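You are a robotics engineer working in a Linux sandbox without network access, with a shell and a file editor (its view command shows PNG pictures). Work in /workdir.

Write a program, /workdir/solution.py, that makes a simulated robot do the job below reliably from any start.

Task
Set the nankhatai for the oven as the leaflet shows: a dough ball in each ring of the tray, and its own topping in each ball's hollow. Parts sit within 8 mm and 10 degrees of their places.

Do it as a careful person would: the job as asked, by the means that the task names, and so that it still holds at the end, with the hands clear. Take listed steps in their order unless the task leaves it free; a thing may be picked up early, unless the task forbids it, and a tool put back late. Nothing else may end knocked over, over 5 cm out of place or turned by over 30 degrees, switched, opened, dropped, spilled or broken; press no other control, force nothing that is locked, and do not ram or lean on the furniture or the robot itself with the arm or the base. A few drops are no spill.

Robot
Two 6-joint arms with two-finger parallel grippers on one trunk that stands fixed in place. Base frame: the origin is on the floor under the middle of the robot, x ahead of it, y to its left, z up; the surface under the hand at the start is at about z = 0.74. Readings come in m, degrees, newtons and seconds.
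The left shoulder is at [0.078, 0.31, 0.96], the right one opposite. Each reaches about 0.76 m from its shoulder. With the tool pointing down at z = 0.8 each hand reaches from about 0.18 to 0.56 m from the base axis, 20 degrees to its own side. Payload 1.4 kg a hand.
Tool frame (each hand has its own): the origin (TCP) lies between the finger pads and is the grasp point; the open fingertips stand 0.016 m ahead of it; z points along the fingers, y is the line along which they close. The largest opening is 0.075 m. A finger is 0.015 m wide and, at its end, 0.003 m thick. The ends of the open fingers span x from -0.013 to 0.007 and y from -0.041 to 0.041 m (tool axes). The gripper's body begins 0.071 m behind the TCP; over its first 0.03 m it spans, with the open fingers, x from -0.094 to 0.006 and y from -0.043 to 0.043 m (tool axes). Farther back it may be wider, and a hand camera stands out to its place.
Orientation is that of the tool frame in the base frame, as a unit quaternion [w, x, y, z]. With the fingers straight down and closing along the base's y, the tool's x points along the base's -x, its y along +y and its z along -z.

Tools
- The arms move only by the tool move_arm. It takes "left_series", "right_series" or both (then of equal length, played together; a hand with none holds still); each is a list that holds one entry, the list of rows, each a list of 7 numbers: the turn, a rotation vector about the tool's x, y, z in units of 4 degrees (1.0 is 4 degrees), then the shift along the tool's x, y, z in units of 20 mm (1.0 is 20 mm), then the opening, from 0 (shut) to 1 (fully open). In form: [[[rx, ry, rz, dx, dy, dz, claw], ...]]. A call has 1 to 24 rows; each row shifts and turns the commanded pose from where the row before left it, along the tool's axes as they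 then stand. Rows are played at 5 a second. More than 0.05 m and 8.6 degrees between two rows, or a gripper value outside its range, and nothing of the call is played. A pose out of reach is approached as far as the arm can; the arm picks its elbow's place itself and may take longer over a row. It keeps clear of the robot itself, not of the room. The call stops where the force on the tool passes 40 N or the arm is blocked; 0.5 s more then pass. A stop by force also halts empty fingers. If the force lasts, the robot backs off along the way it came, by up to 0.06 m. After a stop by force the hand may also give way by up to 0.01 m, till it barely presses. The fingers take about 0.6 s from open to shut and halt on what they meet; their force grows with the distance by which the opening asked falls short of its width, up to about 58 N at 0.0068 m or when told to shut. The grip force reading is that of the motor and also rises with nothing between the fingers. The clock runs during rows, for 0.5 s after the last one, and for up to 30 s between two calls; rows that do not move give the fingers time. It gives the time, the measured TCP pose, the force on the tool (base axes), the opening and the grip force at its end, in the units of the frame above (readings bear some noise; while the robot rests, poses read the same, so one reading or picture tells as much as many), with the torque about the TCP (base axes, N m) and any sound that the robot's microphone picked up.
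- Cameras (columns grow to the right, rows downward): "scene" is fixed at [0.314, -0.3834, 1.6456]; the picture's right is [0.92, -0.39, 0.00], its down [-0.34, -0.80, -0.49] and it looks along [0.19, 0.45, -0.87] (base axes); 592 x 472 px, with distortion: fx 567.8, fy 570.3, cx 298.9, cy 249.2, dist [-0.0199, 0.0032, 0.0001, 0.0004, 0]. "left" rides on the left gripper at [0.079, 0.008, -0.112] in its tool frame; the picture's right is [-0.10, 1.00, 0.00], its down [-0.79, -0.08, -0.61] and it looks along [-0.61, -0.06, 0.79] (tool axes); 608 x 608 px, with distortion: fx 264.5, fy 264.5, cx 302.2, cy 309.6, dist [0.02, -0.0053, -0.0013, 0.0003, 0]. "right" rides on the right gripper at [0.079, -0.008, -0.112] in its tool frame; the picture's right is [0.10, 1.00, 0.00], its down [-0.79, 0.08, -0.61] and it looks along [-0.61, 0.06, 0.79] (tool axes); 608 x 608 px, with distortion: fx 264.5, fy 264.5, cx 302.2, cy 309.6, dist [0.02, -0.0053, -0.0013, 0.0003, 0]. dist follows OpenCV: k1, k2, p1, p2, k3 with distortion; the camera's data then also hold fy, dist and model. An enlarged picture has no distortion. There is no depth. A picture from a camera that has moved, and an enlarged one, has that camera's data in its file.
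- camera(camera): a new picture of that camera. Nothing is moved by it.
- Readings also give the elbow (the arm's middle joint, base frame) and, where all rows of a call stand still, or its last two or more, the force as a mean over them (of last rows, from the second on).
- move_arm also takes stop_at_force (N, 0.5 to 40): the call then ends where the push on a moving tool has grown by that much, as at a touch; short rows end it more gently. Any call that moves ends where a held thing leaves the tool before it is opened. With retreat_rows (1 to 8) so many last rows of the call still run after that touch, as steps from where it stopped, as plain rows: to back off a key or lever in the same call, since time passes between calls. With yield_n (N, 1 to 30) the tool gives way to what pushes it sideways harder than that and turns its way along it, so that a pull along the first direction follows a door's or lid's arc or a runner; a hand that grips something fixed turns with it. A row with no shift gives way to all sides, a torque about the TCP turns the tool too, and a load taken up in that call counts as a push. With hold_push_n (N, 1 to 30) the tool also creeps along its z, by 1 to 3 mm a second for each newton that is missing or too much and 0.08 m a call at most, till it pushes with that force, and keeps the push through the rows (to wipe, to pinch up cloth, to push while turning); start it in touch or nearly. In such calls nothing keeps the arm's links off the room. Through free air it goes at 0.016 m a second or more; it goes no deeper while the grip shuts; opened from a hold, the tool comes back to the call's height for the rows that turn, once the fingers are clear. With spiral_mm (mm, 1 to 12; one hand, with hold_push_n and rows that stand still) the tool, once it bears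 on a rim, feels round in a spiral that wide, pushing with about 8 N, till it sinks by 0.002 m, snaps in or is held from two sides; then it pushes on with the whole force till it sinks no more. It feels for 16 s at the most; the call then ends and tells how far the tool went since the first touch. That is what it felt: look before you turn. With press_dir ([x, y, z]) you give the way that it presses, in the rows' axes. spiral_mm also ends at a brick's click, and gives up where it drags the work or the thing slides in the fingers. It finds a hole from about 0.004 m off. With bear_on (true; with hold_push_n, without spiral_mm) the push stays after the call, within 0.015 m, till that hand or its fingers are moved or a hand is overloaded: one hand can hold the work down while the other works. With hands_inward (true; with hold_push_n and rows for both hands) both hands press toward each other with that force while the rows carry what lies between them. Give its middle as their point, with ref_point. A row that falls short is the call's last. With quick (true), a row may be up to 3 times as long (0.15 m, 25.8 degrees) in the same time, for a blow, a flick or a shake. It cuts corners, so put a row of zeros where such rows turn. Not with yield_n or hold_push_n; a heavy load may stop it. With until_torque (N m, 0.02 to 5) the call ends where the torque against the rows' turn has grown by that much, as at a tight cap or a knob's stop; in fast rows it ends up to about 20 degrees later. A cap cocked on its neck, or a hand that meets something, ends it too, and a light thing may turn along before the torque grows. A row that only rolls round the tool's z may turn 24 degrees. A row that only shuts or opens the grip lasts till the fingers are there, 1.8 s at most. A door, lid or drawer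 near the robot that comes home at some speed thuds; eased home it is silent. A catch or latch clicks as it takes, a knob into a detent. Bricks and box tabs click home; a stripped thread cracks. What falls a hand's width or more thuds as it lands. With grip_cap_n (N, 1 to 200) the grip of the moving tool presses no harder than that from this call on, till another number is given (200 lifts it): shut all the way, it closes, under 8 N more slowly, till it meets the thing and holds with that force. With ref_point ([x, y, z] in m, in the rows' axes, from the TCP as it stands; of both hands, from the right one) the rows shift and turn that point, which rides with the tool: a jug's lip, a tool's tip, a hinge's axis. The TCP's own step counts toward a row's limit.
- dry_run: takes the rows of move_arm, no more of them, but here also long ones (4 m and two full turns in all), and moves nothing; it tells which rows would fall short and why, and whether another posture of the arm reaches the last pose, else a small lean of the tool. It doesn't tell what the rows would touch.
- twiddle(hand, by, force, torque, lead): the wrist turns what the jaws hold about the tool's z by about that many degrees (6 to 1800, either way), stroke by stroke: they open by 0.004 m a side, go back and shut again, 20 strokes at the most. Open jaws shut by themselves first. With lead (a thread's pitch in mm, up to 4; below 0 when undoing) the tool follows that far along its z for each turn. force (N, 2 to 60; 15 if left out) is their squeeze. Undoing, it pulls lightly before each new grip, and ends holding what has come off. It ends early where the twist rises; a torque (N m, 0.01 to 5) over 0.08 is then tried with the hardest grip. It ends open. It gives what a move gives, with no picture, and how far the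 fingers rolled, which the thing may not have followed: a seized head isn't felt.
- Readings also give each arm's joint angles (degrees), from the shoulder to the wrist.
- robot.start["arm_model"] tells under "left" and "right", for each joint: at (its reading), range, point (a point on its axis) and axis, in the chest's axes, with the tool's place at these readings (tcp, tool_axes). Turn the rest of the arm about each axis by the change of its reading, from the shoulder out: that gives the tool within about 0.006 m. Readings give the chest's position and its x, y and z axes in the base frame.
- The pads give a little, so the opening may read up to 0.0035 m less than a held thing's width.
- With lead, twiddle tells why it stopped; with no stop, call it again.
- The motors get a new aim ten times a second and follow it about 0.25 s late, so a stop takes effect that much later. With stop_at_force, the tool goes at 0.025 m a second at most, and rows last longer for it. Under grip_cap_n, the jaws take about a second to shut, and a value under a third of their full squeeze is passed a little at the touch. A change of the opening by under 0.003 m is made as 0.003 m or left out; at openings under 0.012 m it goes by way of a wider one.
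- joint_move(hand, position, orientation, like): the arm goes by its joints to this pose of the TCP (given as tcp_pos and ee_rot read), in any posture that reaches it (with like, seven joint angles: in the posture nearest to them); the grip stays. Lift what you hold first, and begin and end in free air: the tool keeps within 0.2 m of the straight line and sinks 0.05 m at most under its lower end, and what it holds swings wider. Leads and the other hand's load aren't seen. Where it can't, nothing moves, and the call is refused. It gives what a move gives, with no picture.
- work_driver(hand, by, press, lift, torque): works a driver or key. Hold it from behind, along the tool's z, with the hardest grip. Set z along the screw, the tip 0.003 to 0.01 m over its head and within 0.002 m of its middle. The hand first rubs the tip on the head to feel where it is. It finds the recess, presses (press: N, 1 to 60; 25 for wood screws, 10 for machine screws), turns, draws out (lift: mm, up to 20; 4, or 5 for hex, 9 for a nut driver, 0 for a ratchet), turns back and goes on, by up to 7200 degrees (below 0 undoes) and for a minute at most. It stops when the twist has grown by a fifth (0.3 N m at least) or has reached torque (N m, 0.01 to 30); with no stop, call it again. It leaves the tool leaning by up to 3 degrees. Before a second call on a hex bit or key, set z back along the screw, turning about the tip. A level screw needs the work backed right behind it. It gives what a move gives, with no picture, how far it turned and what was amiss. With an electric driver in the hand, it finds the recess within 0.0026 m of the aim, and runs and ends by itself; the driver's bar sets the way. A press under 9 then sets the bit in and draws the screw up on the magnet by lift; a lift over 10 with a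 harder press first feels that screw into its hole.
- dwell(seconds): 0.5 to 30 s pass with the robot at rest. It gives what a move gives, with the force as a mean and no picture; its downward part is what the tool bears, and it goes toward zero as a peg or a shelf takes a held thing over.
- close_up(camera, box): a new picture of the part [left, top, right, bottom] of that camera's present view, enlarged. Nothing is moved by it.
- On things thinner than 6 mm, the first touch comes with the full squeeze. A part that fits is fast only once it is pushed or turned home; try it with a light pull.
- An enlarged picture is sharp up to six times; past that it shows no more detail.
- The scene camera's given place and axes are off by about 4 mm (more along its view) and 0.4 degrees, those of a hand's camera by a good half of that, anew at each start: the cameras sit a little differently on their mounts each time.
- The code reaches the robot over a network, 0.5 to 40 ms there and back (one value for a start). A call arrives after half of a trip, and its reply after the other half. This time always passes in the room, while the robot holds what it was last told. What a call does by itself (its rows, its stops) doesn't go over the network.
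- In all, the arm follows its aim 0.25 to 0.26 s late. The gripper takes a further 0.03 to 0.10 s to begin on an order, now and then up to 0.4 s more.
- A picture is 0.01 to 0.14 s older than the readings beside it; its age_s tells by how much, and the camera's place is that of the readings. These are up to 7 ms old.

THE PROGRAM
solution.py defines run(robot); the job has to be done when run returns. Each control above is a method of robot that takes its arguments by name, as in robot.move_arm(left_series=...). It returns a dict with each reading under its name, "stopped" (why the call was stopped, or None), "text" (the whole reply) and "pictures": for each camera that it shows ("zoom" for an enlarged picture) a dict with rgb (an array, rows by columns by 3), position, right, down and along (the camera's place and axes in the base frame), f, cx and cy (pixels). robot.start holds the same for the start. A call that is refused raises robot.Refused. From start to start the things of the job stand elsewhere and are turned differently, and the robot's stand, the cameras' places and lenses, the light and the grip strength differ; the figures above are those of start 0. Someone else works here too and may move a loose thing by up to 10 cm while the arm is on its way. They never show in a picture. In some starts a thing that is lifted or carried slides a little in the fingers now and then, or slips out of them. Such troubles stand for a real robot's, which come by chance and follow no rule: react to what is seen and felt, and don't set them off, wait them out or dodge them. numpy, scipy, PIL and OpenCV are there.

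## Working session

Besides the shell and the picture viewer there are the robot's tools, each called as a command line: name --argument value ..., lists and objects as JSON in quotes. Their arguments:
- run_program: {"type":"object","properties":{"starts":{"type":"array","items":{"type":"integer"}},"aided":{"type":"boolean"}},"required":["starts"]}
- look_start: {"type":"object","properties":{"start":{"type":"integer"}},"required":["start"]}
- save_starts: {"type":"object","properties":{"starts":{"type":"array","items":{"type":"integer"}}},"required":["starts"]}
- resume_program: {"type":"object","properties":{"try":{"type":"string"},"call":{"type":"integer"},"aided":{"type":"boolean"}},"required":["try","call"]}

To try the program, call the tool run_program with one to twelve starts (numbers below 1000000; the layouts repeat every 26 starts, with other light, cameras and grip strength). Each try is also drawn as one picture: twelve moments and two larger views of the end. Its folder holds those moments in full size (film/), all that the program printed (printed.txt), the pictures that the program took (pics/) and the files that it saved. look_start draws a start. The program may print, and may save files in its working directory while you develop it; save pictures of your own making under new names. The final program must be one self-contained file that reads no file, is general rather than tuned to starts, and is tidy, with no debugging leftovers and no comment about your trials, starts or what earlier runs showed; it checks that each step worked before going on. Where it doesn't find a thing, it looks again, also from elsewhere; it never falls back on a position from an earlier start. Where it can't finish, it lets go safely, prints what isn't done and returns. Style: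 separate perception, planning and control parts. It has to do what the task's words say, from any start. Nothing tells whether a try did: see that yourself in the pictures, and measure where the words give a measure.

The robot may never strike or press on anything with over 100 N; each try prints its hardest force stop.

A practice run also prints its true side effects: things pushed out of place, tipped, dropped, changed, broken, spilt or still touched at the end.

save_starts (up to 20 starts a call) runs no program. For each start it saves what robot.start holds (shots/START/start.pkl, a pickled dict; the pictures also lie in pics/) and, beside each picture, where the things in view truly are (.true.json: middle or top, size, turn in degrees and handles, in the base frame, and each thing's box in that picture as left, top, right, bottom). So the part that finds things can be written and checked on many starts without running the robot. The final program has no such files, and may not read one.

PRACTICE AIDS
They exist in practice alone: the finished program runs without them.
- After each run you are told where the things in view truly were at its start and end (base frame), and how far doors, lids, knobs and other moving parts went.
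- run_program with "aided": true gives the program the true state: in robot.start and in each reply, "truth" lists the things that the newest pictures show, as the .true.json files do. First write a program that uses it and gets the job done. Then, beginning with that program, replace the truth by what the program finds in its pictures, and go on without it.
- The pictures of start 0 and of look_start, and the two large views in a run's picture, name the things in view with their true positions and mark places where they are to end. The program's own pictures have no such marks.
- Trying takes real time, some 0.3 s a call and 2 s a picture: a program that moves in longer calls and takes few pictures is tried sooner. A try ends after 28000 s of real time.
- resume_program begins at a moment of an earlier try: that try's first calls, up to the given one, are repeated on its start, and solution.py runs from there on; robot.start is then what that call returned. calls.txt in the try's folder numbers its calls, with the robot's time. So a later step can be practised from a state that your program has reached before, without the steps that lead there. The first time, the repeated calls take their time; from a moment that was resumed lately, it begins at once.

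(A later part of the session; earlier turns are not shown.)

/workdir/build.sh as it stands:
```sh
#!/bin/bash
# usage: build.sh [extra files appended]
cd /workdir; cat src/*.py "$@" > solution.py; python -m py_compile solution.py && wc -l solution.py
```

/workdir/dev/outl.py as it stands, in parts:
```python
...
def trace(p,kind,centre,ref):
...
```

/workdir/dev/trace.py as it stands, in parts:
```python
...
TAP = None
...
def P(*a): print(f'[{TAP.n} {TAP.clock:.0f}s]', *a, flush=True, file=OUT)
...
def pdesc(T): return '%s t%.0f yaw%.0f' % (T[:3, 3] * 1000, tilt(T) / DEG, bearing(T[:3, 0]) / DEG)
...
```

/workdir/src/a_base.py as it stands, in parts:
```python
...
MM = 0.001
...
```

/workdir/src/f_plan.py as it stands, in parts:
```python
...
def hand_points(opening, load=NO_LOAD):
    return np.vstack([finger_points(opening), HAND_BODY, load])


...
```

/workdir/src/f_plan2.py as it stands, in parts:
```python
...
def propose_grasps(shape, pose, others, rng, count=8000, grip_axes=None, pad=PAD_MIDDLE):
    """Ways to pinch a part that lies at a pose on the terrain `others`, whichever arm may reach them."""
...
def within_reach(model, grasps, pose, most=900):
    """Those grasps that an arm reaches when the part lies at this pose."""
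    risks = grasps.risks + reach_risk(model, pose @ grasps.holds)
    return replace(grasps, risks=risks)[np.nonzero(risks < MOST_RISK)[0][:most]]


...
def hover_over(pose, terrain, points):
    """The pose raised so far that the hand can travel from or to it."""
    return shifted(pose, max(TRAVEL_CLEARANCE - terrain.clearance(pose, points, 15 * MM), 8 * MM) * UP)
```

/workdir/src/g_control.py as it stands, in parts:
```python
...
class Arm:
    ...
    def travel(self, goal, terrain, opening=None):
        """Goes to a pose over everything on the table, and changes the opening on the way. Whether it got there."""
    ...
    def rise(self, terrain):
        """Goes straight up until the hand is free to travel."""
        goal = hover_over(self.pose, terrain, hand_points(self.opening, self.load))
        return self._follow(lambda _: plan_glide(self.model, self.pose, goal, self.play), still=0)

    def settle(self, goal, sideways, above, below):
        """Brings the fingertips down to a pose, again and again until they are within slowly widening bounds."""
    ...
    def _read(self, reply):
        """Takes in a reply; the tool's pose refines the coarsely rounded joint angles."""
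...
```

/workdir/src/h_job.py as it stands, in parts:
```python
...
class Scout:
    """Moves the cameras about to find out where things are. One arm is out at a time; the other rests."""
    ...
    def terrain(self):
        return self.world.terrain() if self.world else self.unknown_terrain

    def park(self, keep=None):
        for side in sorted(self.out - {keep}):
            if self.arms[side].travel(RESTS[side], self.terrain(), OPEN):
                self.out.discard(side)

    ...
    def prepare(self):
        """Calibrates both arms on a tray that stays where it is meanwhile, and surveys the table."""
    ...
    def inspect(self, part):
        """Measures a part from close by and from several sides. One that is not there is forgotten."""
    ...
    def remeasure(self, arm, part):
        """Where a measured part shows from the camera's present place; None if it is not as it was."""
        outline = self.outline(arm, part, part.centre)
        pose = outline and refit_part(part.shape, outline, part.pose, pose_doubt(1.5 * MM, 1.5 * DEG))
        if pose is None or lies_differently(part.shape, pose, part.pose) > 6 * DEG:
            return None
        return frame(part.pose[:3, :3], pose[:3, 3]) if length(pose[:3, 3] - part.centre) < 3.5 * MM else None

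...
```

```bash
cd /workdir; grep -h "\] G \|EXP" runs/024_start*/trace.txt | cut -d']' -f2- | cut -c1-120 | awk 'NR<=1000' | grep -A26 "EXP pistachio" | head -64
```

```text
 EXP pistachio 20.2
 G pistachio r0 38.10 q 19.10 d 0.0 19.40/2.4N/1.0s 19.40/2.4N/1.1s open 27.30/0.1N/0.8s
 G pistachio r0 27.30 q 19.30 d 0.2 19.70/1.6N/0.9s 19.70/1.2N/1.2s open 27.80/0.1N/0.7s
 G pistachio r0 27.80 q 18.80 d 0.4 18.40/8.0N/1.1s 18.40/8.4N/1.2s open 27.30/0.2N/0.7s
 G pistachio r0 27.30 q 19.30 d -0.2 18.40/8.4N/0.9s 18.40/8.5N/1.2s open 27.30/0.1N/0.9s
 G pistachio r0 27.30 q 18.30 d 0.0 18.90/3.6N/1.0s 18.90/3.8N/1.1s open 27.00/0.1N/0.9s
 G pistachio r0 27.00 q 18.00 d 0.2 18.90/4.4N/0.8s 18.90/5.0N/1.1s open 26.70/0.1N/1.0s
 G pistachio r0 26.70 q 18.70 d 0.4 19.20/3.6N/1.1s! 19.20/2.3N/1.1s open 27.30/0.2N/1.0s
 G pistachio r0 27.30 q 18.30 d -0.2 18.10/10.8N/1.0s! 18.10/10.7N/1.1s open 27.30/0.1N/1.0s
 G pistachio r0 27.30 q 17.30 d 0.0 18.60/7.2N/0.7s 18.60/7.2N/1.1s open 27.50/0.1N/1.0s
 G pistachio r0 27.50 q 17.50 d 0.2 18.60/6.8N/0.9s 18.60/6.1N/1.1s open 27.50/0.2N/0.8s
 G pistachio r0 27.50 q 17.50 d 0.4 18.60/6.4N/0.9s 18.60/6.1N/1.2s open 27.50/0.0N/0.7s
 G pistachio r0 27.50 q 17.50 d -0.2 18.10/10.3N/0.9s 18.10/10.2N/1.2s open 27.30/0.1N/0.9s
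 G pistachio r0 27.30 q 19.30 d 0.0 19.40/2.2N/1.0s 19.40/2.2N/1.1s open 27.50/0.1N/0.9s
 G pistachio r0 27.50 q 19.50 d 0.2 19.70/1.3N/1.0s 19.70/1.7N/1.1s open 27.80/0.1N/1.0s
 G pistachio r0 27.80 q 18.80 d 0.4 19.20/2.4N/0.7s 19.20/2.9N/1.1s open 27.30/0.1N/1.0s
 G pistachio r0 27.30 q 19.30 d -0.2 18.90/0.1N/1.6s 18.90/0.1N/1.2s open 26.70/0.1N/0.7s
 G pistachio r0 26.70 q 18.70 d 0.0 18.90/0.0N/0.9s 18.90/0.0N/1.2s open 26.70/0.1N/0.9s
 G pistachio r0 26.70 q 18.70 d 0.2 18.90/0.1N/1.0s 18.90/0.0N/1.1s open 26.70/0.0N/0.9s
 G pistachio r0 26.70 q 18.70 d 0.4 18.90/0.1N/1.0s 18.90/0.1N/1.1s open 26.70/0.1N/1.0s
 G pistachio r0 26.70 q 18.70 d -0.2 18.90/0.2N/0.9s 18.90/0.2N/1.1s open 26.70/0.1N/1.0s
 G pistachio r0 26.70 q 16.70 d 0.0 17.00/0.9N/1.1s 17.00/0.4N/1.2s open 27.00/0.0N/0.9s
 G pistachio r0 27.00 q 17.00 d 0.2 17.00/0.0N/1.1s 17.00/0.8N/1.2s open 27.00/0.1N/0.9s
 G pistachio r0 27.00 q 17.00 d 0.4 17.00/0.2N/0.9s 17.00/0.1N/1.2s open 27.00/0.0N/0.9s
 G pistachio r0 27.00 q 17.00 d -0.2 17.00/0.7N/5.6s 17.00/0.4N/1.1s open 27.00/0.1N/1.0s
 EXP rose 41.400000000000006
 G rose r0 59.10 q 38.10 d 0.0 38.10/0.9N/1.7s! 38.10/0.9N/1.1s open 48.30/0.0N/1.0s
--
 EXP pistachio 11.45
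 G pistachio r0 29.20 q 10.20 d 0.0 10.80/1.6N/1.7s 10.80/2.4N/1.1s open 18.60/0.0N/0.7s
 G pistachio r0 18.60 q 10.60 d 0.2 10.80/0.5N/0.9s 10.80/1.2N/1.1s open 18.90/0.0N/0.9s
 G pistachio r0 18.90 q 10.90 d 0.4 11.00/1.0N/0.9s 11.00/0.6N/1.1s open 18.20/0.1N/1.0s
 G pistachio r0 18.20 q 10.20 d -0.2 9.20/19.8N/0.8s! 9.20/20.0N/1.1s open 18.20/0.1N/0.7s
 G pistachio r0 18.20 q 9.20 d 0.0 9.70/7.2N/1.3s 9.70/7.3N/1.2s open 18.60/0.0N/1.1s
 G pistachio r0 18.60 q 9.60 d 0.2 10.10/4.3N/0.9s 10.10/4.1N/1.1s open 18.20/0.0N/0.9s
 G pistachio r0 18.20 q 9.20 d 0.4 9.20/17.4N/0.9s 9.90/4.7N/1.7s open 18.90/0.0N/0.9s
 G pistachio r0 18.90 q 9.90 d -0.2 9.20/20.2N/0.9s! 9.00/20.0N/1.1s open 17.90/0.1N/0.9s
 G pistachio r0 17.90 q 8.90 d 0.0 9.70/8.4N/1.0s 9.70/7.7N/1.1s open 18.60/0.1N/0.9s
 G pistachio r0 18.60 q 8.60 d 0.2 6.40/42.0N/0.9s! 9.40/0.1N/1.2s open 18.40/0.1N/0.9s
 G pistachio r0 18.40 q 8.40 d 0.4 8.70/0.0N/0.9s 8.70/0.0N/1.1s open 18.90/0.0N/0.7s
 G pistachio r0 18.90 q 8.90 d -0.2 9.70/0.0N/0.9s 9.70/0.1N/1.1s open 18.60/0.1N/1.0s
 G pistachio r0 18.60 q 10.60 d 0.0 10.60/0.1N/0.9s 10.60/0.0N/1.1s open 18.60/0.0N/0.9s
 G pistachio r0 18.60 q 10.60 d 0.2 10.60/0.0N/0.7s 10.60/0.1N/1.1s open 18.60/0.0N/0.9s
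 G pistachio r0 18.60 q 10.60 d 0.4 10.60/0.1N/0.9s 10.60/0.1N/1.2s open 18.60/0.1N/0.9s
 G pistachio r0 18.60 q 10.60 d -0.2 10.60/0.0N/0.7s 10.60/0.0N/1.1s open 18.60/0.0N/0.7s
 G pistachio r0 18.60 q 9.60 d 0.0 9.20/0.1N/0.9s 9.20/0.0N/1.1s open 18.20/0.0N/0.9s
 G pistachio r0 18.20 q 9.20 d 0.2 8.50/0.3N/1.0s 8.50/0.4N/1.1s open 18.40/0.0N/0.9s
 G pistachio r0 18.40 q 9.40 d 0.4 9.00/0.2N/0.7s 9.00/0.0N/1.1s open 17.90/0.0N/0.9s
 G pistachio r0 17.90 q 9.90 d -0.2 9.90/0.0N/0.9s 9.90/0.1N/1.1s open 19.10/0.1N/1.0s
 G pistachio r0 19.10 q 8.10 d 0.0 8.30/1.2N/0.9s 8.30/0.5N/1.1s open 18.20/0.1N/0.9s
 G pistachio r0 18.20 q 8.20 d 0.2 8.50/0.2N/0.9s 8.50/0.3N/1.1s open 18.40/0.1N/0.9s
 G pistachio r0 18.40 q 8.40 d 0.4 9.00/0.1N/1.0s 9.00/0.1N/1.1s open 17.90/0.1N/0.9s
 G pistachio r0 17.90 q 8.90 d -0.2 8.00/0.9N/0.9s 8.00/0.8N/1.1s open 18.20/0.0N/0.9s
 EXP cherry 17.84600750472859
 G cherry r0 36.10 q 17.10 d 0.0 17.30/1.8N/0.9s 17.30/1.8N/1.1s open 25.30/0.0N/0.7s
```

```bash
cd /workdir; cat > dev/t_small.py <<'EOF'
import sys,re,glob,numpy as np
rows=[]
for f in sum((glob.glob(f'/workdir/runs/{a}*/trace.txt') for a in sys.argv[1:]),[]):
    last=None; w=None; kind=None; gap=None
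    for l in open(f):
        m=re.search(r'PLAN (\w+) (\w+) w([\d.]+) gap([\d.]+)',l)
        if m: kind,side,w,gap=m[1],m[2],float(m[3]),float(m[4]); last=None
        m=re.search(r'\[(\d+) .*opening ([\d.]+) -> ([\d.]+) calls (\d) ([\d.]+)s grip ([\d.]+)',l)
        if m:
            a,r,c,t,F=map(float,m.groups()[1:])
            if a<12.6 and kind in('pistachio','almond'): rows.append((kind,w,gap,last,a,r,c,t,F,f.split('/')[3],int(m[1]),side))
            last=r
import collections
g=collections.defaultdict(list)
for r in rows: g[r[0],r[4]].append(r)
for k in sorted(g):
    R=g[k]; print(k,len(R),' '.join('%.1f/%.1f%s'%(r[5],r[8],'*%.1f'%r[7] if r[7]>1.15 else '') for r in sorted(R,key=lambda r:-r[8])[:14]))
print()
for r in rows:
    if r[8]>6.5 or r[7]>1.15: print(r)
EOF
python dev/t_small.py 030 031 032
```

```text
('almond', 7.0) 1 7.8/32.7
('almond', 8.0) 5 8.5/5.2 8.7/4.0 8.7/3.7 8.8/2.9 9.0/1.1*5.5
('almond', 10.4) 1 10.8/0.0
('almond', 11.4) 2 12.0/2.2 11.8/0.0
('almond', 12.3) 2 13.3/5.5 13.3/2.5
('almond', 12.4) 94 12.8/12.9 12.9/6.4 12.9/6.3 13.0/6.2 13.0/6.1 13.0/6.1 12.9/6.0 13.0/6.0 13.2/5.9 13.0/5.9 13.0/5.8 12.9/5.7 13.0/5.6 13.2/5.6
('pistachio', 8.0) 1 9.0/2.6
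('pistachio', 8.2) 5 9.0/4.7 8.4/3.9*1.7 9.0/3.8 8.7/2.7 9.0/1.5
('pistachio', 8.5) 2 9.3/1.8*1.7 8.4/0.3
('pistachio', 8.9) 1 9.6/3.1
('pistachio', 9.0) 2 9.1/5.4*1.6 10.4/0.1
('pistachio', 9.2) 12 8.0/22.0*2.0 8.0/21.8*1.2 9.1/19.9 8.6/18.5*1.3 9.2/5.0 9.3/4.7 9.6/1.6 9.1/1.2 9.3/0.6*5.5 9.0/0.3*1.6 9.9/0.1*1.7 9.9/0.0*1.6
('pistachio', 9.4) 1 9.6/2.5
('pistachio', 9.5) 7 9.6/5.5 10.3/3.4 9.0/2.3 9.8/1.9 9.5/1.5 10.1/0.2 9.9/0.2
('pistachio', 9.6) 1 9.3/2.3
('pistachio', 9.8) 1 9.6/2.6
('pistachio', 9.9) 1 10.4/0.0
('pistachio', 10.0) 4 9.9/2.9 9.8/2.7 10.4/0.8 10.4/0.2
('pistachio', 10.1) 2 10.2/4.2 10.7/2.1
('pistachio', 10.2) 155 10.2/5.3 10.1/5.1 10.2/4.9 10.2/4.5 10.0/4.5 10.2/4.4 10.3/4.4 10.4/4.3 10.3/4.3 10.4/4.2 10.1/4.1 10.2/4.0 10.2/3.9 10.3/3.9
('pistachio', 10.3) 1 10.9/2.0
('pistachio', 10.5) 8 10.9/2.5 10.7/1.8 10.2/0.8 10.6/0.2 10.4/0.1 10.8/0.0 10.1/0.0 10.9/0.0

('almond', 13.8, 9.0, None, 12.4, 12.9, 1.0, 1.2, 4.6, '030_start66', 499, 'left')
('pistachio', 11.4, 9.0, None, 10.2, 10.3, 1.0, 1.2, 3.4, '030_start66', 968, 'left')
('pistachio', 10.0, 4.5, None, 9.2, 9.0, 1.0, 1.6, 0.3, '030_start55', 951, 'left')
('pistachio', 11.4, 9.0, None, 10.2, 10.4, 1.0, 1.3, 3.6, '030_start60', 757, 'left')
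('pistachio', 11.4, 9.0, None, 10.2, 10.4, 1.0, 1.6, 3.0, '030_start52', 744, 'right')
('pistachio', 20.2, 6.0, 28.5, 9.0, 9.1, 1.0, 1.6, 5.4, '031_start111', 654, 'right')
('pistachio', 11.4, 4.5, 21.0, 9.2, 9.1, 1.0, 1.1, 19.9, '031_start111', 885, 'left')
('pistachio', 11.4, 9.0, None, 10.2, 10.5, 1.0, 1.5, 2.6, '031_start106', 663, 'right')
('pistachio', 11.4, 9.0, None, 10.2, 10.5, 1.0, 1.4, 2.6, '031_start114', 837, 'left')
('almond', 13.8, 9.0, None, 12.4, 12.8, 1.0, 0.9, 12.9, '031_start116', 365, 'right')
('pistachio', 11.4, 4.5, None, 10.2, 10.5, 1.0, 1.5, 0.0, '032_start143', 723, 'right')
('pistachio', 11.4, 4.5, 19.9, 8.2, 8.4, 1.0, 1.7, 3.9, '032_start143', 727, 'right')
('pistachio', 10.0, 6.0, None, 9.2, 8.0, 1.0, 2.0, 22.0, '032_start143', 851, 'right')
('pistachio', 11.4, 3.0, 17.9, 9.2, 8.6, 1.0, 1.3, 18.5, '032_start133', 723, 'right')
('pistachio', 10.0, 4.5, None, 9.2, 9.9, 1.0, 1.6, 0.0, '032_start133', 1206, 'left')
('pistachio', 10.0, 6.0, None, 9.2, 8.0, 1.0, 1.2, 21.8, '032_start133', 1317, 'left')
('pistachio', 11.1, 6.0, 23.0, 9.2, 9.9, 1.0, 1.7, 0.1, '032_start133', 1411, 'left')
('pistachio', 10.0, 6.0, None, 9.2, 9.3, 1.0, 5.5, 0.6, '032_start133', 1523, 'right')
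('pistachio', 11.5, 4.5, 20.8, 8.5, 9.3, 1.0, 1.7, 1.8, '032_start133', 1563, 'left')
('almond', 8.9, 9.0, None, 8.0, 9.0, 1.0, 5.5, 1.1, '032_start131', 585, 'right')
('almond', 8.9, 9.0, 26.9, 7.0, 7.8, 1.0, 1.1, 32.7, '032_start131', 587, 'right')
```

```bash
cd /workdir; cat > dev/exp_pinch.py <<'EOF'

def call(arm, w, rows=1):
    c = TAP.clock; r = arm.robot.move_arm(**{arm.side + '_series': [[[0, 0, 0, 0, 0, 0, float(w / 75)]] * rows]}); arm._read(r); arm.claw = w / 75
    if r['stopped']: arm.aim, arm.adrift = arm.joints, True
    return (round(arm.opening * 1000, 2), arm.grip_force, round(TAP.clock - c, 1))
def cycle(arm, tag, W, squeeze, wide, wait):
    a = arm.opening * 1000 + round(wide - arm.opening * 1000) + 0.25
    o = call(arm, a)
    o2 = call(arm, a) if wait else o
    r0 = arm.opening * 1000; q = r0 + round(W - squeeze - r0)
    c = call(arm, q + 0.25); c2 = call(arm, q + 0.25) if wait and tag != 'air' else c
    P('G', tag, (round(a, 2), *o, *o2, int(wait), round(W, 2), round(q, 2), *c, *c2))
    return max(c[1], c2[1])
def _run(robot):
    sc = Scout(robot); rng = np.random.default_rng(int(robot.start['left_tcp_pos'][0] * 1e4))
    for i in range(60): cycle(sc.arms['right'], 'air', rng.uniform(7, 14), 0, rng.uniform(17, 30), i % 2)
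    call(sc.arms['right'], 75)
    sc.prepare(); w = sc.world
    for kind in ('pistachio',):
        for part in sorted([p for p in w.parts if p.kind == kind and p.score > 0.8], key=lambda p: -p.score)[:3]:
            sc.inspect(part)
            if part not in w.parts: continue
            best = None
            for arm in sc.arms.values():
                g = within_reach(arm.model, propose_grasps(part.shape, part.pose, w.terrain(part), sc.rng), part.pose)
                if len(g): g = g[g.widths < 0.016]
                if len(g) and (best is None or g.risks.min() < best[1].risks): best = arm, g[g.risks.argmin()]
            if best is None: continue
            arm, grasp = sc.arm(best[0].side), best[1]; terrain = w.terrain()
            arm.travel(hover_over(part.pose @ grasp.holds, terrain, hand_points(grasp.openings)), terrain, grasp.openings)
            seen = sc.remeasure(arm, part)
            if seen is None or not arm.settle(seen @ grasp.holds, MM, 0.8 * MM, 1.2 * MM): arm.rise(terrain); continue
            W = float(grasp.widths * 1000); P('EXP', kind, '%.1f' % W, pdesc(part.pose), 'risk %.2f' % grasp.risks)
            hard = 0
            for i in range(70):
                hard += cycle(arm, 'nut%d' % hard, W - 1.2 * hard, rng.uniform(0.3, 2.2), W + rng.uniform(6, max(7, 1000 * grasp.openings - W)), i % 4 != 0) > 12
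                if hard == 2: break
            call(arm, W + 8)
            arm.rise(terrain)
    sc.park()
EOF
./build.sh dev/trace.py dev/exp_pinch.py; ls runs/032_start133; cat runs/032_start133/printed.txt | tail
```

```text
2421 solution.py
calls.txt
film
film.png
log.pkl
pics
printed.txt
solution.py
trace.txt
dev cap
```

run_program --starts '[111,131,133,143,119,128]' --aided true

```text
start 111: the program ran to its end; ended at 853 s after 772 calls; force stops 0; side effects: none; picture: runs/034_start111/film.png
truly, at the start (base frame, m): lined oven tray middle [0.55, 0.078, 0.746], turned -178.0 degrees; cardamom dough ball middle [0.481, 0.433, 0.756], turned 158.0 degrees; whole almond middle [0.569, -0.255, 0.752], turned 116.0 degrees; cardamom dough ball middle [0.586, 0.288, 0.756], turned -54.0 degrees; whole almond middle [0.619, -0.249, 0.752], turned -131.0 degrees; cardamom dough ball middle [0.653, 0.284, 0.756], turned -95.0 degrees; whole almond middle [0.593, -0.116, 0.752], turned 56.0 degrees; rose dough ball middle [0.427, 0.308, 0.755], turned 176.0 degrees; candied cherry middle [0.5, -0.151, 0.755], turned 118.0 degrees; rose dough ball middle [0.553, 0.443, 0.756], turned -93.0 degrees; rose dough ball middle [0.596, 0.356, 0.756], turned -114.0 degrees; candied cherry middle [0.652, -0.19, 0.747], turned -63.0 degrees; cocoa dough ball middle [0.627, 0.439, 0.756], turned -93.0 degrees; pistachio kernel middle [0.405, -0.294, 0.746], turned 61.0 degrees; cocoa dough ball middle [0.506, 0.332, 0.756], turned -5.0 degrees; pistachio kernel middle [0.471, -0.1, 0.745], turned 152.0 degrees
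truly, at the end (base frame, m): lined oven tray middle [0.55, 0.078, 0.746], turned -178.0 degrees; cardamom dough ball middle [0.481, 0.433, 0.756], turned 158.0 degrees; whole almond middle [0.569, -0.255, 0.752], turned 116.0 degrees; cardamom dough ball middle [0.586, 0.288, 0.756], turned -54.0 degrees; whole almond middle [0.619, -0.249, 0.752], turned -131.0 degrees; cardamom dough ball middle [0.653, 0.284, 0.756], turned -95.0 degrees; whole almond middle [0.593, -0.116, 0.752], turned 56.0 degrees; rose dough ball middle [0.427, 0.308, 0.755], turned 176.0 degrees; candied cherry middle [0.5, -0.151, 0.755], turned 118.0 degrees; rose dough ball middle [0.553, 0.443, 0.756], turned -93.0 degrees; candied cherry middle [0.507, -0.302, 0.755], turned 165.0 degrees; rose dough ball middle [0.596, 0.356, 0.756], turned -114.0 degrees; candied cherry middle [0.652, -0.19, 0.747], turned -63.0 degrees; cocoa dough ball middle [0.627, 0.439, 0.756], turned -93.0 degrees; pistachio kernel middle [0.405, -0.295, 0.745], turned 61.0 degrees; cocoa dough ball middle [0.506, 0.332, 0.756], turned -5.0 degrees

start 131: the program ran to its end; ended at 821 s after 750 calls; force stops 0; side effects: none; picture: runs/034_start131/film.png
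truly, at the start (base frame, m): lined oven tray middle [0.532, 0.087, 0.746], turned -90.0 degrees; cardamom dough ball middle [0.538, 0.388, 0.756], turned -93.0 degrees; whole almond middle [0.627, -0.129, 0.746], turned -72.0 degrees; cardamom dough ball middle [0.609, 0.311, 0.756], turned -93.0 degrees; whole almond middle [0.462, -0.116, 0.752], turned 84.0 degrees; cardamom dough ball middle [0.468, 0.465, 0.756], turned -93.0 degrees; whole almond middle [0.423, -0.157, 0.744], turned 96.0 degrees; rose dough ball middle [0.462, 0.283, 0.756], turned -165.0 degrees; candied cherry middle [0.437, -0.192, 0.755], turned -11.0 degrees; rose dough ball middle [0.542, 0.462, 0.756], turned -93.0 degrees; candied cherry middle [0.435, -0.239, 0.755], turned 5.0 degrees; rose dough ball middle [0.626, 0.394, 0.756], turned -87.0 degrees; candied cherry middle [0.511, -0.276, 0.755], turned 30.0 degrees; cocoa dough ball middle [0.615, 0.459, 0.756], turned -93.0 degrees; pistachio kernel middle [0.465, -0.295, 0.753], turned -55.0 degrees; cocoa dough ball middle [0.439, 0.404, 0.756], turned 19.0 degrees
truly, at the end (base frame, m): lined oven tray middle [0.532, 0.087, 0.746], turned -90.0 degrees; cardamom dough ball middle [0.538, 0.388, 0.756], turned -93.0 degrees; cardamom dough ball middle [0.609, 0.311, 0.756], turned -93.0 degrees; whole almond middle [0.462, -0.116, 0.752], turned 84.0 degrees; cardamom dough ball middle [0.468, 0.465, 0.756], turned -93.0 degrees; whole almond middle [0.423, -0.157, 0.744], turned 96.0 degrees; rose dough ball middle [0.462, 0.283, 0.756], turned -165.0 degrees; candied cherry middle [0.437, -0.192, 0.755], turned -11.0 degrees; rose dough ball middle [0.542, 0.462, 0.756], turned -93.0 degrees; candied cherry middle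 [0.435, -0.239, 0.755], turned 5.0 degrees; rose dough ball middle [0.626, 0.394, 0.756], turned -87.0 degrees; candied cherry middle [0.511, -0.276, 0.755], turned 30.0 degrees; cocoa dough ball middle [0.615, 0.459, 0.756], turned -93.0 degrees; pistachio kernel middle [0.466, -0.294, 0.753], turned -56.0 degrees; cocoa dough ball middle [0.439, 0.404, 0.756], turned 19.0 degrees; pistachio kernel middle [0.628, -0.279, 0.745], turned 77.0 degrees

start 133: the program ran to its end; ended at 372 s after 251 calls; force stops 0; side effects: none; picture: runs/034_start133/film.png
truly, at the start (base frame, m): lined oven tray middle [0.547, 0.12, 0.746], turned -89.0 degrees; cardamom dough ball middle [0.535, 0.421, 0.756], turned -90.0 degrees; whole almond middle [0.507, -0.142, 0.752], turned 55.0 degrees; cardamom dough ball middle [0.593, 0.333, 0.756], turned 11.0 degrees; whole almond middle [0.594, -0.152, 0.752], turned 146.0 degrees; cardamom dough ball middle [0.473, 0.51, 0.756], turned 2.0 degrees; whole almond middle [0.61, -0.113, 0.752], turned 166.0 degrees; rose dough ball middle [0.471, 0.341, 0.756], turned 69.0 degrees; candied cherry middle [0.431, -0.204, 0.755], turned 36.0 degrees; rose dough ball middle [0.535, 0.495, 0.756], turned -90.0 degrees; candied cherry middle [0.528, -0.069, 0.755], turned -11.0 degrees; rose dough ball middle [0.631, 0.408, 0.756], turned -108.0 degrees; candied cherry middle [0.437, -0.255, 0.747], turned 160.0 degrees; cocoa dough ball middle [0.623, 0.497, 0.756], turned -40.0 degrees; pistachio kernel middle [0.506, -0.287, 0.745], turned -1.0 degrees; cocoa dough ball middle [0.415, 0.413, 0.755], turned 135.0 degrees
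truly, at the end (base frame, m): lined oven tray middle [0.547, 0.12, 0.746], turned -89.0 degrees; cardamom dough ball middle [0.535, 0.421, 0.756], turned -90.0 degrees; whole almond middle [0.507, -0.142, 0.752], turned 55.0 degrees; cardamom dough ball middle [0.593, 0.333, 0.756], turned 11.0 degrees; whole almond middle [0.594, -0.152, 0.752], turned 146.0 degrees; cardamom dough ball middle [0.473, 0.51, 0.756], turned 2.0 degrees; whole almond middle [0.533, -0.127, 0.752], turned 159.0 degrees; rose dough ball middle [0.471, 0.341, 0.756], turned 69.0 degrees; candied cherry middle [0.431, -0.204, 0.755], turned 36.0 degrees; rose dough ball middle [0.535, 0.495, 0.756], turned -90.0 degrees; candied cherry middle [0.528, -0.069, 0.755], turned -11.0 degrees; rose dough ball middle [0.631, 0.408, 0.756], turned -108.0 degrees; candied cherry middle [0.437, -0.255, 0.747], turned 160.0 degrees; cocoa dough ball middle [0.623, 0.497, 0.756], turned -40.0 degrees; pistachio kernel middle [0.506, -0.287, 0.745], turned -1.0 degrees; cocoa dough ball middle [0.415, 0.413, 0.755], turned 135.0 degrees
Traceback (most recent call last):
  File "solution.py", line 2378, in run
    try: _run(TAP)
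         ~~~~^^^^^
  File "solution.py", line 2402, in _run
    sc.inspect(part)
    ~~~~~~~~~~^^^^^^
  File "solution.py", line 2259, in new
    def new(*a, **k): return f(old, *a, **k)
                             ~^^^^^^^^^^^^^^
  File "solution.py", line 2312, in _
    old(s, part)
    ~~~^^^^^^^^^
  File "solution.py", line 1944, in inspect
    self.glance(arm)
    ~~~~~~~~~~~^^^^^
  File "solution.py", line 1914, in glance
    raise TrayMoved
<run_path>.TrayMoved

start 143: the program ran to its end; ended at 604 s after 520 calls; force stops 0; side effects: none; picture: runs/034_start143/film.png
truly, at the start (base frame, m): lined oven tray middle [0.52, 0.221, 0.746], turned -90.0 degrees; cardamom dough ball middle [0.548, 0.52, 0.756], turned -84.0 degrees; whole almond middle [0.462, -0.066, 0.752], turned 9.0 degrees; cardamom dough ball middle [0.629, 0.454, 0.756], turned -84.0 degrees; whole almond middle [0.433, -0.003, 0.752], turned 99.0 degrees; cardamom dough ball middle [0.529, 0.595, 0.756], turned -115.0 degrees; whole almond middle [0.604, -0.016, 0.752], turned -132.0 degrees; rose dough ball middle [0.444, 0.435, 0.756], turned -154.0 degrees; candied cherry middle [0.539, -0.124, 0.755], turned -167.0 degrees; rose dough ball middle [0.429, 0.524, 0.756], turned -4.0 degrees; candied cherry middle [0.5, -0.105, 0.755], turned -78.0 degrees; rose dough ball middle [0.622, 0.528, 0.756], turned -84.0 degrees; candied cherry middle [0.558, -0.048, 0.755], turned 143.0 degrees; cocoa dough ball middle [0.615, 0.601, 0.756], turned -84.0 degrees; pistachio kernel middle [0.372, -0.125, 0.745], turned 86.0 degrees; cocoa dough ball middle [0.491, 0.52, 0.756], turned 8.0 degrees
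truly, at the end (base frame, m): lined oven tray middle [0.52, 0.221, 0.746], turned -90.0 degrees; cardamom dough ball middle [0.548, 0.52, 0.756], turned -84.0 degrees; whole almond middle [0.462, -0.066, 0.752], turned 9.0 degrees; cardamom dough ball middle [0.629, 0.454, 0.756], turned -84.0 degrees; whole almond middle [0.433, -0.003, 0.752], turned 99.0 degrees; cardamom dough ball middle [0.529, 0.595, 0.756], turned -115.0 degrees; whole almond middle [0.604, -0.016, 0.752], turned -132.0 degrees; rose dough ball middle [0.444, 0.435, 0.756], turned -154.0 degrees; candied cherry middle [0.539, -0.124, 0.755], turned -167.0 degrees; rose dough ball middle [0.429, 0.524, 0.756], turned -4.0 degrees; candied cherry middle [0.5, -0.105, 0.755], turned -78.0 degrees; rose dough ball middle [0.622, 0.528, 0.756], turned -84.0 degrees; candied cherry middle [0.558, -0.048, 0.755], turned 143.0 degrees; cocoa dough ball middle [0.615, 0.601, 0.756], turned -84.0 degrees; pistachio kernel middle [0.372, -0.125, 0.745], turned 85.0 degrees; cocoa dough ball middle [0.491, 0.52, 0.756], turned 8.0 degrees

start 119: the program ran to its end; ended at 832 s after 774 calls; force stops 0; side effects: none; picture: runs/034_start119/film.png
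truly, at the start (base frame, m): lined oven tray middle [0.533, 0.13, 0.746], turned -87.0 degrees; cardamom dough ball middle [0.552, 0.434, 0.756], turned 112.0 degrees; whole almond middle [0.51, -0.236, 0.752], turned 103.0 degrees; cardamom dough ball middle [0.618, 0.347, 0.756], turned -90.0 degrees; whole almond middle [0.598, -0.037, 0.744], turned -5.0 degrees; cardamom dough ball middle [0.463, 0.52, 0.756], turned -105.0 degrees; whole almond middle [0.425, -0.156, 0.752], turned 125.0 degrees; rose dough ball middle [0.422, 0.34, 0.754], turned -71.0 degrees; candied cherry middle [0.475, -0.116, 0.755], turned -41.0 degrees; rose dough ball middle [0.545, 0.495, 0.756], turned -90.0 degrees; candied cherry middle [0.518, -0.186, 0.755], turned 154.0 degrees; rose dough ball middle [0.618, 0.421, 0.756], turned -90.0 degrees; candied cherry middle [0.544, -0.272, 0.748], turned 139.0 degrees; cocoa dough ball middle [0.627, 0.517, 0.756], turned 99.0 degrees; pistachio kernel middle [0.513, -0.099, 0.753], turned -178.0 degrees; cocoa dough ball middle [0.473, 0.44, 0.756], turned 126.0 degrees
truly, at the end (base frame, m): lined oven tray middle [0.533, 0.13, 0.746], turned -87.0 degrees; cardamom dough ball middle [0.552, 0.434, 0.756], turned 112.0 degrees; whole almond middle [0.51, -0.236, 0.752], turned 103.0 degrees; cardamom dough ball middle [0.618, 0.347, 0.756], turned -90.0 degrees; whole almond middle [0.598, -0.037, 0.744], turned -5.0 degrees; cardamom dough ball middle [0.463, 0.52, 0.756], turned -105.0 degrees; whole almond middle [0.426, -0.155, 0.752], turned 125.0 degrees; rose dough ball middle [0.422, 0.34, 0.754], turned -71.0 degrees; candied cherry middle [0.476, -0.116, 0.755], turned -41.0 degrees; rose dough ball middle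 [0.545, 0.495, 0.756], turned -90.0 degrees; candied cherry middle [0.519, -0.186, 0.755], turned 154.0 degrees; rose dough ball middle [0.618, 0.421, 0.756], turned -90.0 degrees; candied cherry middle [0.544, -0.272, 0.748], turned 139.0 degrees; cocoa dough ball middle [0.627, 0.517, 0.756], turned 99.0 degrees; pistachio kernel middle [0.515, -0.1, 0.753], turned -180.0 degrees; cocoa dough ball middle [0.473, 0.44, 0.756], turned 126.0 degrees

start 128: the program ran to its end; ended at 688 s after 581 calls; force stops 0; side effects: none; picture: runs/034_start128/film.png
truly, at the start (base frame, m): lined oven tray middle [0.514, 0.167, 0.746], turned -92.0 degrees; cardamom dough ball middle [0.536, 0.472, 0.756], turned -94.0 degrees; whole almond middle [0.628, -0.153, 0.746], turned 110.0 degrees; cardamom dough ball middle [0.652, 0.403, 0.755], turned -177.0 degrees; whole almond middle [0.565, -0.153, 0.752], turned 180.0 degrees; cardamom dough ball middle [0.42, 0.544, 0.754], turned 114.0 degrees; whole almond middle [0.529, -0.06, 0.752], turned 2.0 degrees; rose dough ball middle [0.456, 0.404, 0.756], turned -94.0 degrees; candied cherry middle [0.404, -0.175, 0.747], turned 12.0 degrees; rose dough ball middle [0.541, 0.546, 0.756], turned -94.0 degrees; candied cherry middle [0.436, -0.11, 0.755], turned 2.0 degrees; rose dough ball middle [0.61, 0.466, 0.756], turned -94.0 degrees; candied cherry middle [0.399, -0.035, 0.747], turned -18.0 degrees; cocoa dough ball middle [0.65, 0.539, 0.756], turned 110.0 degrees; pistachio kernel middle [0.561, -0.015, 0.753], turned -112.0 degrees; cocoa dough ball middle [0.462, 0.478, 0.756], turned -94.0 degrees
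truly, at the end (base frame, m): lined oven tray middle [0.514, 0.167, 0.746], turned -92.0 degrees; cardamom dough ball middle [0.536, 0.472, 0.756], turned -94.0 degrees; whole almond middle [0.628, -0.153, 0.746], turned 110.0 degrees; cardamom dough ball middle [0.652, 0.403, 0.755], turned -177.0 degrees; whole almond middle [0.565, -0.152, 0.752], turned 180.0 degrees; cardamom dough ball middle [0.42, 0.544, 0.754], turned 114.0 degrees; whole almond middle [0.529, -0.059, 0.752], turned 2.0 degrees; rose dough ball middle [0.456, 0.404, 0.756], turned -94.0 degrees; candied cherry middle [0.404, -0.175, 0.747], turned 12.0 degrees; rose dough ball middle [0.541, 0.546, 0.756], turned -94.0 degrees; candied cherry middle [0.436, -0.109, 0.755], turned 2.0 degrees; rose dough ball middle [0.61, 0.466, 0.756], turned -94.0 degrees; candied cherry middle [0.399, -0.035, 0.747], turned -18.0 degrees; cocoa dough ball middle [0.65, 0.539, 0.756], turned 110.0 degrees; pistachio kernel middle [0.56, -0.014, 0.753], turned -111.0 degrees; cocoa dough ball middle [0.462, 0.478, 0.756], turned -94.0 degrees
```

```bash
cd /workdir; ./build.sh >/dev/null; cat > dev/t_exp34.py <<'EOF'
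import glob,re,numpy as np
D={}
for f in sorted(glob.glob('/workdir/runs/034*/trace.txt')):
    for l in open(f):
        m=re.search(r'\] G (\w+) (\(.*\))',l)
        if m: D.setdefault(m[1],[]).append((int(f.split('start')[1].split('/')[0]),)+eval(m[2].replace('np.float64','')))
# start,a,o,oF,oT,o2,o2F,o2T,wait,W,q,c,cF,cT,c2,c2F,c2T
A=np.array(D['air'],float)
print('air',len(A))
w=A[:,8]==1
print('reading changed after wait',np.mean(abs(A[w,2]-A[w,5])>0.05))
for lo in np.arange(6.5,14.5,1):
    s=(A[:,10]>=lo)&(A[:,10]<lo+1)
    e=A[s,11]-A[s,10]; print('%.1f'%lo,s.sum(),'err',np.round(np.percentile(e,[0,10,25,50,75,90,100]),1),'F',np.round(np.percentile(A[s,12],[50,90,100]),1),'long',np.mean(A[s,13]>1.15).round(2))
for k in ('nut0','nut1'):
    N=np.array(D.get(k,[]),float)
    if not len(N): continue
    print(k,len(N)); w=N[:,8]==1; print('reading changed after wait',np.mean(abs(N[w,2]-N[w,5])>0.05))
    sq=N[:,9]-N[:,10]
    for lo in np.arange(-0.25,2.8,0.5):
        s=(sq>=lo)&(sq<lo+0.5)
        if s.any(): print('%.2f'%lo,s.sum(),'read-q',np.round(np.percentile(N[s,11]-N[s,10],[0,10,50,90,100]),1),'F',np.round(np.percentile(N[s,12],[0,10,25,50,75,90,100]),1),'long',np.mean(N[s,13]>1.15).round(2))
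    for r in N[(np.maximum(N[:,12],N[:,15])>9)]: print(r.tolist())
EOF
python dev/t_exp34.py; grep -h "EXP\|TRAY" runs/034*/trace.txt
```

```text
air 360
reading changed after wait 0.0
6.5 24 err [-0.8 -0.7 -0.6  0.8  1.1  1.2  1.2] F [0.  0.1 0.2] long 0.0
7.5 61 err [-0.6 -0.4 -0.2  0.   0.3  0.4  1.1] F [0.1 0.1 0.2] long 0.02
8.5 58 err [-0.7 -0.5  0.6  0.8  0.9  1.   1.2] F [0.  0.1 0.2] long 0.0
9.5 36 err [-0.7 -0.5 -0.2  0.   0.   0.1  1. ] F [0.1 0.1 0.2] long 0.0
10.5 62 err [-0.2 -0.2 -0.1  0.   0.1  0.2  0.3] F [0.1 0.2 0.3] long 0.0
11.5 47 err [-0.3 -0.2 -0.1  0.   0.1  0.3  0.4] F [0.1 0.1 0.1] long 0.02
12.5 45 err [-0.3 -0.2 -0.1  0.   0.1  0.2  0.3] F [0.1 0.1 0.2] long 0.04
13.5 27 err [-0.2 -0.2  0.   0.   0.1  0.1  0.2] F [0.  0.1 0.2] long 0.07
nut0 382
reading changed after wait 0.0035714285714285713
-0.25 22 read-q [-0.3 -0.1  0.   0.2  0.2] F [0.  0.  0.  0.1 0.1 0.2 0.2] long 0.0
0.25 77 read-q [-0.2  0.   0.1  0.2  0.4] F [0.  0.  0.  0.1 0.5 0.9 1.6] long 0.01
0.75 63 read-q [-0.3 -0.2  0.1  0.5  0.9] F [0.  0.  0.  0.1 1.2 1.8 2.7] long 0.02
1.25 113 read-q [-1.1 -0.1  0.1  0.5  0.8] F [ 0.   0.   0.   0.1  1.7  3.4 25.2] long 0.02
1.75 54 read-q [-0.8 -0.6  0.7  1.1  1.2] F [ 0.   0.   0.   0.1  2.4  6.  24.9] long 0.0
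2.25 53 read-q [-2.1 -0.6  1.   1.1  3.1] F [ 0.   0.   0.   0.1  0.2 21.2 41.8] long 0.13
[111.0, 18.35, 18.1, 0.0, 1.0, 18.1, 0.0, 0.7, 1.0, 10.0, 8.1, 7.7, 24.9, 1.0, 7.8, 28.6, 1.3]
[111.0, 29.15, 29.0, 0.2, 0.9, 29.0, 0.1, 0.8, 1.0, 11.45, 9.0, 6.9, 41.8, 1.0, 9.8, 0.0, 0.7]
[119.0, 17.45, 17.2, 0.0, 0.9, 17.2, 0.1, 0.8, 1.0, 11.45, 9.2, 9.6, 23.7, 1.6, 9.2, 20.9, 0.5]
[119.0, 24.15, 24.1, 0.1, 0.9, 24.1, 0.1, 0.7, 1.0, 11.45, 9.1, 9.2, 21.9, 1.1, 12.2, 0.0, 0.7]
[128.0, 18.85, 18.6, 0.0, 0.8, 18.6, 0.0, 0.8, 0.0, 10.0, 8.6, 7.5, 25.2, 0.7, 7.5, 25.2, 0.7]
[128.0, 23.35, 23.1, 0.2, 1.2, 23.1, 0.2, 1.2, 0.0, 11.45, 9.1, 9.0, 22.4, 1.1, 9.0, 22.4, 1.1]
[131.0, 25.05, 24.8, 0.1, 0.9, 24.8, 0.1, 0.7, 1.0, 11.45, 8.8, 6.7, 40.7, 1.1, 9.4, 0.1, 0.7]
[131.0, 25.25, 25.1, 0.1, 1.2, 25.1, 0.1, 1.2, 0.0, 11.45, 9.1, 7.4, 41.4, 1.0, 7.4, 41.4, 1.0]
[133.0, 22.25, 23.0, 0.1, 0.8, 23.0, 0.1, 0.8, 0.0, 11.45, 9.0, 9.0, 18.6, 1.0, 9.0, 18.6, 1.0]
[143.0, 20.45, 20.3, 0.1, 0.9, 20.3, 0.0, 0.8, 1.0, 11.45, 9.3, 9.1, 17.9, 0.7, 8.8, 19.4, 1.2]
nut1 217
reading changed after wait 0.0
-0.25 18 read-q [-0.2 -0.1  0.   0.2  1.1] F [0.  0.  0.  0.  0.1 0.1 1.6] long 0.06
0.25 38 read-q [-0.6 -0.5 -0.2  0.1  0.9] F [0.  0.  0.  0.1 0.2 1.1 3.8] long 0.03
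0.75 62 read-q [-0.7 -0.5  0.9  1.   1.1] F [ 0.   0.   0.   0.1  0.2  0.7 20.8] long 0.02
1.25 46 read-q [-1.8  0.5  0.9  1.1  1.1] F [ 0.   0.   0.   0.1  0.1  8.2 44.2] long 0.07
1.75 41 read-q [-0.7  0.3  0.4  0.6  1.4] F [ 0.   0.   0.1  1.1  1.4  3.  37.9] long 0.32
2.25 12 read-q [0.1 0.2 0.3 0.5 1.5] F [0.6 1.  1.6 2.  2.7 3.8 8.8] long 0.0
[111.0, 16.45, 16.2, 0.0, 1.0, 16.2, 0.0, 0.7, 1.0, 8.8, 7.2, 7.5, 27.4, 1.1, 8.2, 7.8, 0.7]
[119.0, 20.45, 20.1, 0.1, 1.0, 20.1, 0.2, 0.7, 1.0, 10.25, 9.1, 9.2, 20.8, 1.7, 9.9, 4.3, 1.3]
[119.0, 26.85, 26.7, 0.1, 0.9, 26.7, 0.2, 0.8, 1.0, 10.25, 8.7, 6.9, 44.2, 1.0, 9.6, 0.0, 0.8]
[128.0, 17.75, 17.7, 0.1, 1.0, 17.7, 0.0, 0.7, 1.0, 8.8, 6.7, 6.0, 37.9, 1.0, 5.7, 37.1, 0.7]
[128.0, 25.25, 24.9, 0.1, 0.7, 24.9, 0.0, 0.7, 1.0, 10.25, 8.9, 9.6, 27.3, 1.7, 8.7, 25.5, 1.3]
[133.0, 18.15, 17.9, 0.1, 0.9, 17.9, 0.1, 0.8, 1.0, 10.25, 8.9, 8.6, 20.3, 1.3, 9.6, 3.1, 1.3]
[143.0, 17.75, 17.5, 0.1, 0.9, 17.5, 0.1, 0.9, 0.0, 10.25, 8.5, 8.0, 23.2, 1.0, 8.0, 23.2, 1.0]
[236 337s] EXP pistachio 11.4 [ 477.3 -100.2  745.0] t180 yaw152 risk 0.17
[492 565s] EXP pistachio 10.0 [ 412.5 -294.7  745.8] t76 yaw61 risk 0.25
[524 607s] EXP pistachio 11.4 [ 519.9 -224.1  753.0] t0 yaw167 risk 0.12
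[235 341s] EXP pistachio 11.4 [ 519.6 -148.0  753.0] t0 yaw-6 risk 0.18
[316 426s] EXP pistachio 11.4 [525.5 -96.7 753.0] t0 yaw-178 risk 0.18
[574 657s] EXP pistachio 11.4 [480.9 -73.3 753.0] t0 yaw84 risk 0.13
[237 353s] EXP pistachio 11.1 [ 501.3 -206.5  745.6] t96 yaw150 risk 1.47
[494 590s] EXP pistachio 10.0 [402.1 -83.6 745.8] t75 yaw98 risk 0.30
[543 649s] EXP pistachio 11.4 [559.4 -17.0 753.0] t0 yaw-112 risk 0.22
[244 366s] EXP pistachio 11.4 [ 466.6 -303.5  753.0] t0 yaw-54 risk 0.13
[502 602s] EXP pistachio 11.4 [ 506.4 -139.8  753.0] t0 yaw16 risk 0.12
[235 355s] EXP pistachio 11.4 [643.8 -68.5 745.0] t180 yaw-119 risk 0.42
[251 372s] TRAY MOVED [-0.3 -4.4] 0.027068820841758153
[245 356s] EXP pistachio 11.4 [479.4 -44.0 753.0] t0 yaw-157 risk 0.15
[500 582s] EXP pistachio 11.4 [ 372.7 -134.7  745.0] t180 yaw86 risk 0.05
```

```bash
cd /workdir; cat >> dev/t_exp34.py <<'EOF'
import cv2
img=np.full((900,1500,3),255,np.uint8)
def pt(x,y,ox=0): return int(ox+(x-6)*85), int(880-(y-5.5)*95)
for ox in (0,750):
  for v in range(6,15):
    cv2.line(img,pt(v,5.5,ox),pt(v,14.5,ox),(220,220,220)); cv2.line(img,pt(6,v,ox),pt(14.5,v,ox),(220,220,220)); cv2.putText(img,str(v),pt(v,5.6,ox),0,0.5,(0,0,0)); cv2.putText(img,str(v),pt(6,v,ox),0,0.5,(0,0,0))
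  cv2.line(img,pt(6,6,ox),pt(14,14,ox),(180,180,180))
cols={s:c for s,c in zip(sorted(set(A[:,0])),[(255,0,0),(0,150,0),(0,0,255),(200,0,200),(0,160,200),(0,0,0)])}
for r in A: cv2.circle(img,pt(r[10],r[11]),3,cols[r[0]],-1)
for r in np.array(D['nut0']+D['nut1'],float):
    F=r[12]; cv2.circle(img,pt(r[10]+np.random.uniform(-.04,.04),r[11]+np.random.uniform(-.04,.04),750),3,(160,160,160) if F<0.4 else (0,160,0) if F<9 else (0,0,255),-1)
cv2.imwrite('/workdir/viz/a.png',img)
EOF
python dev/t_exp34.py >/dev/null
```

```text
(no output)
```

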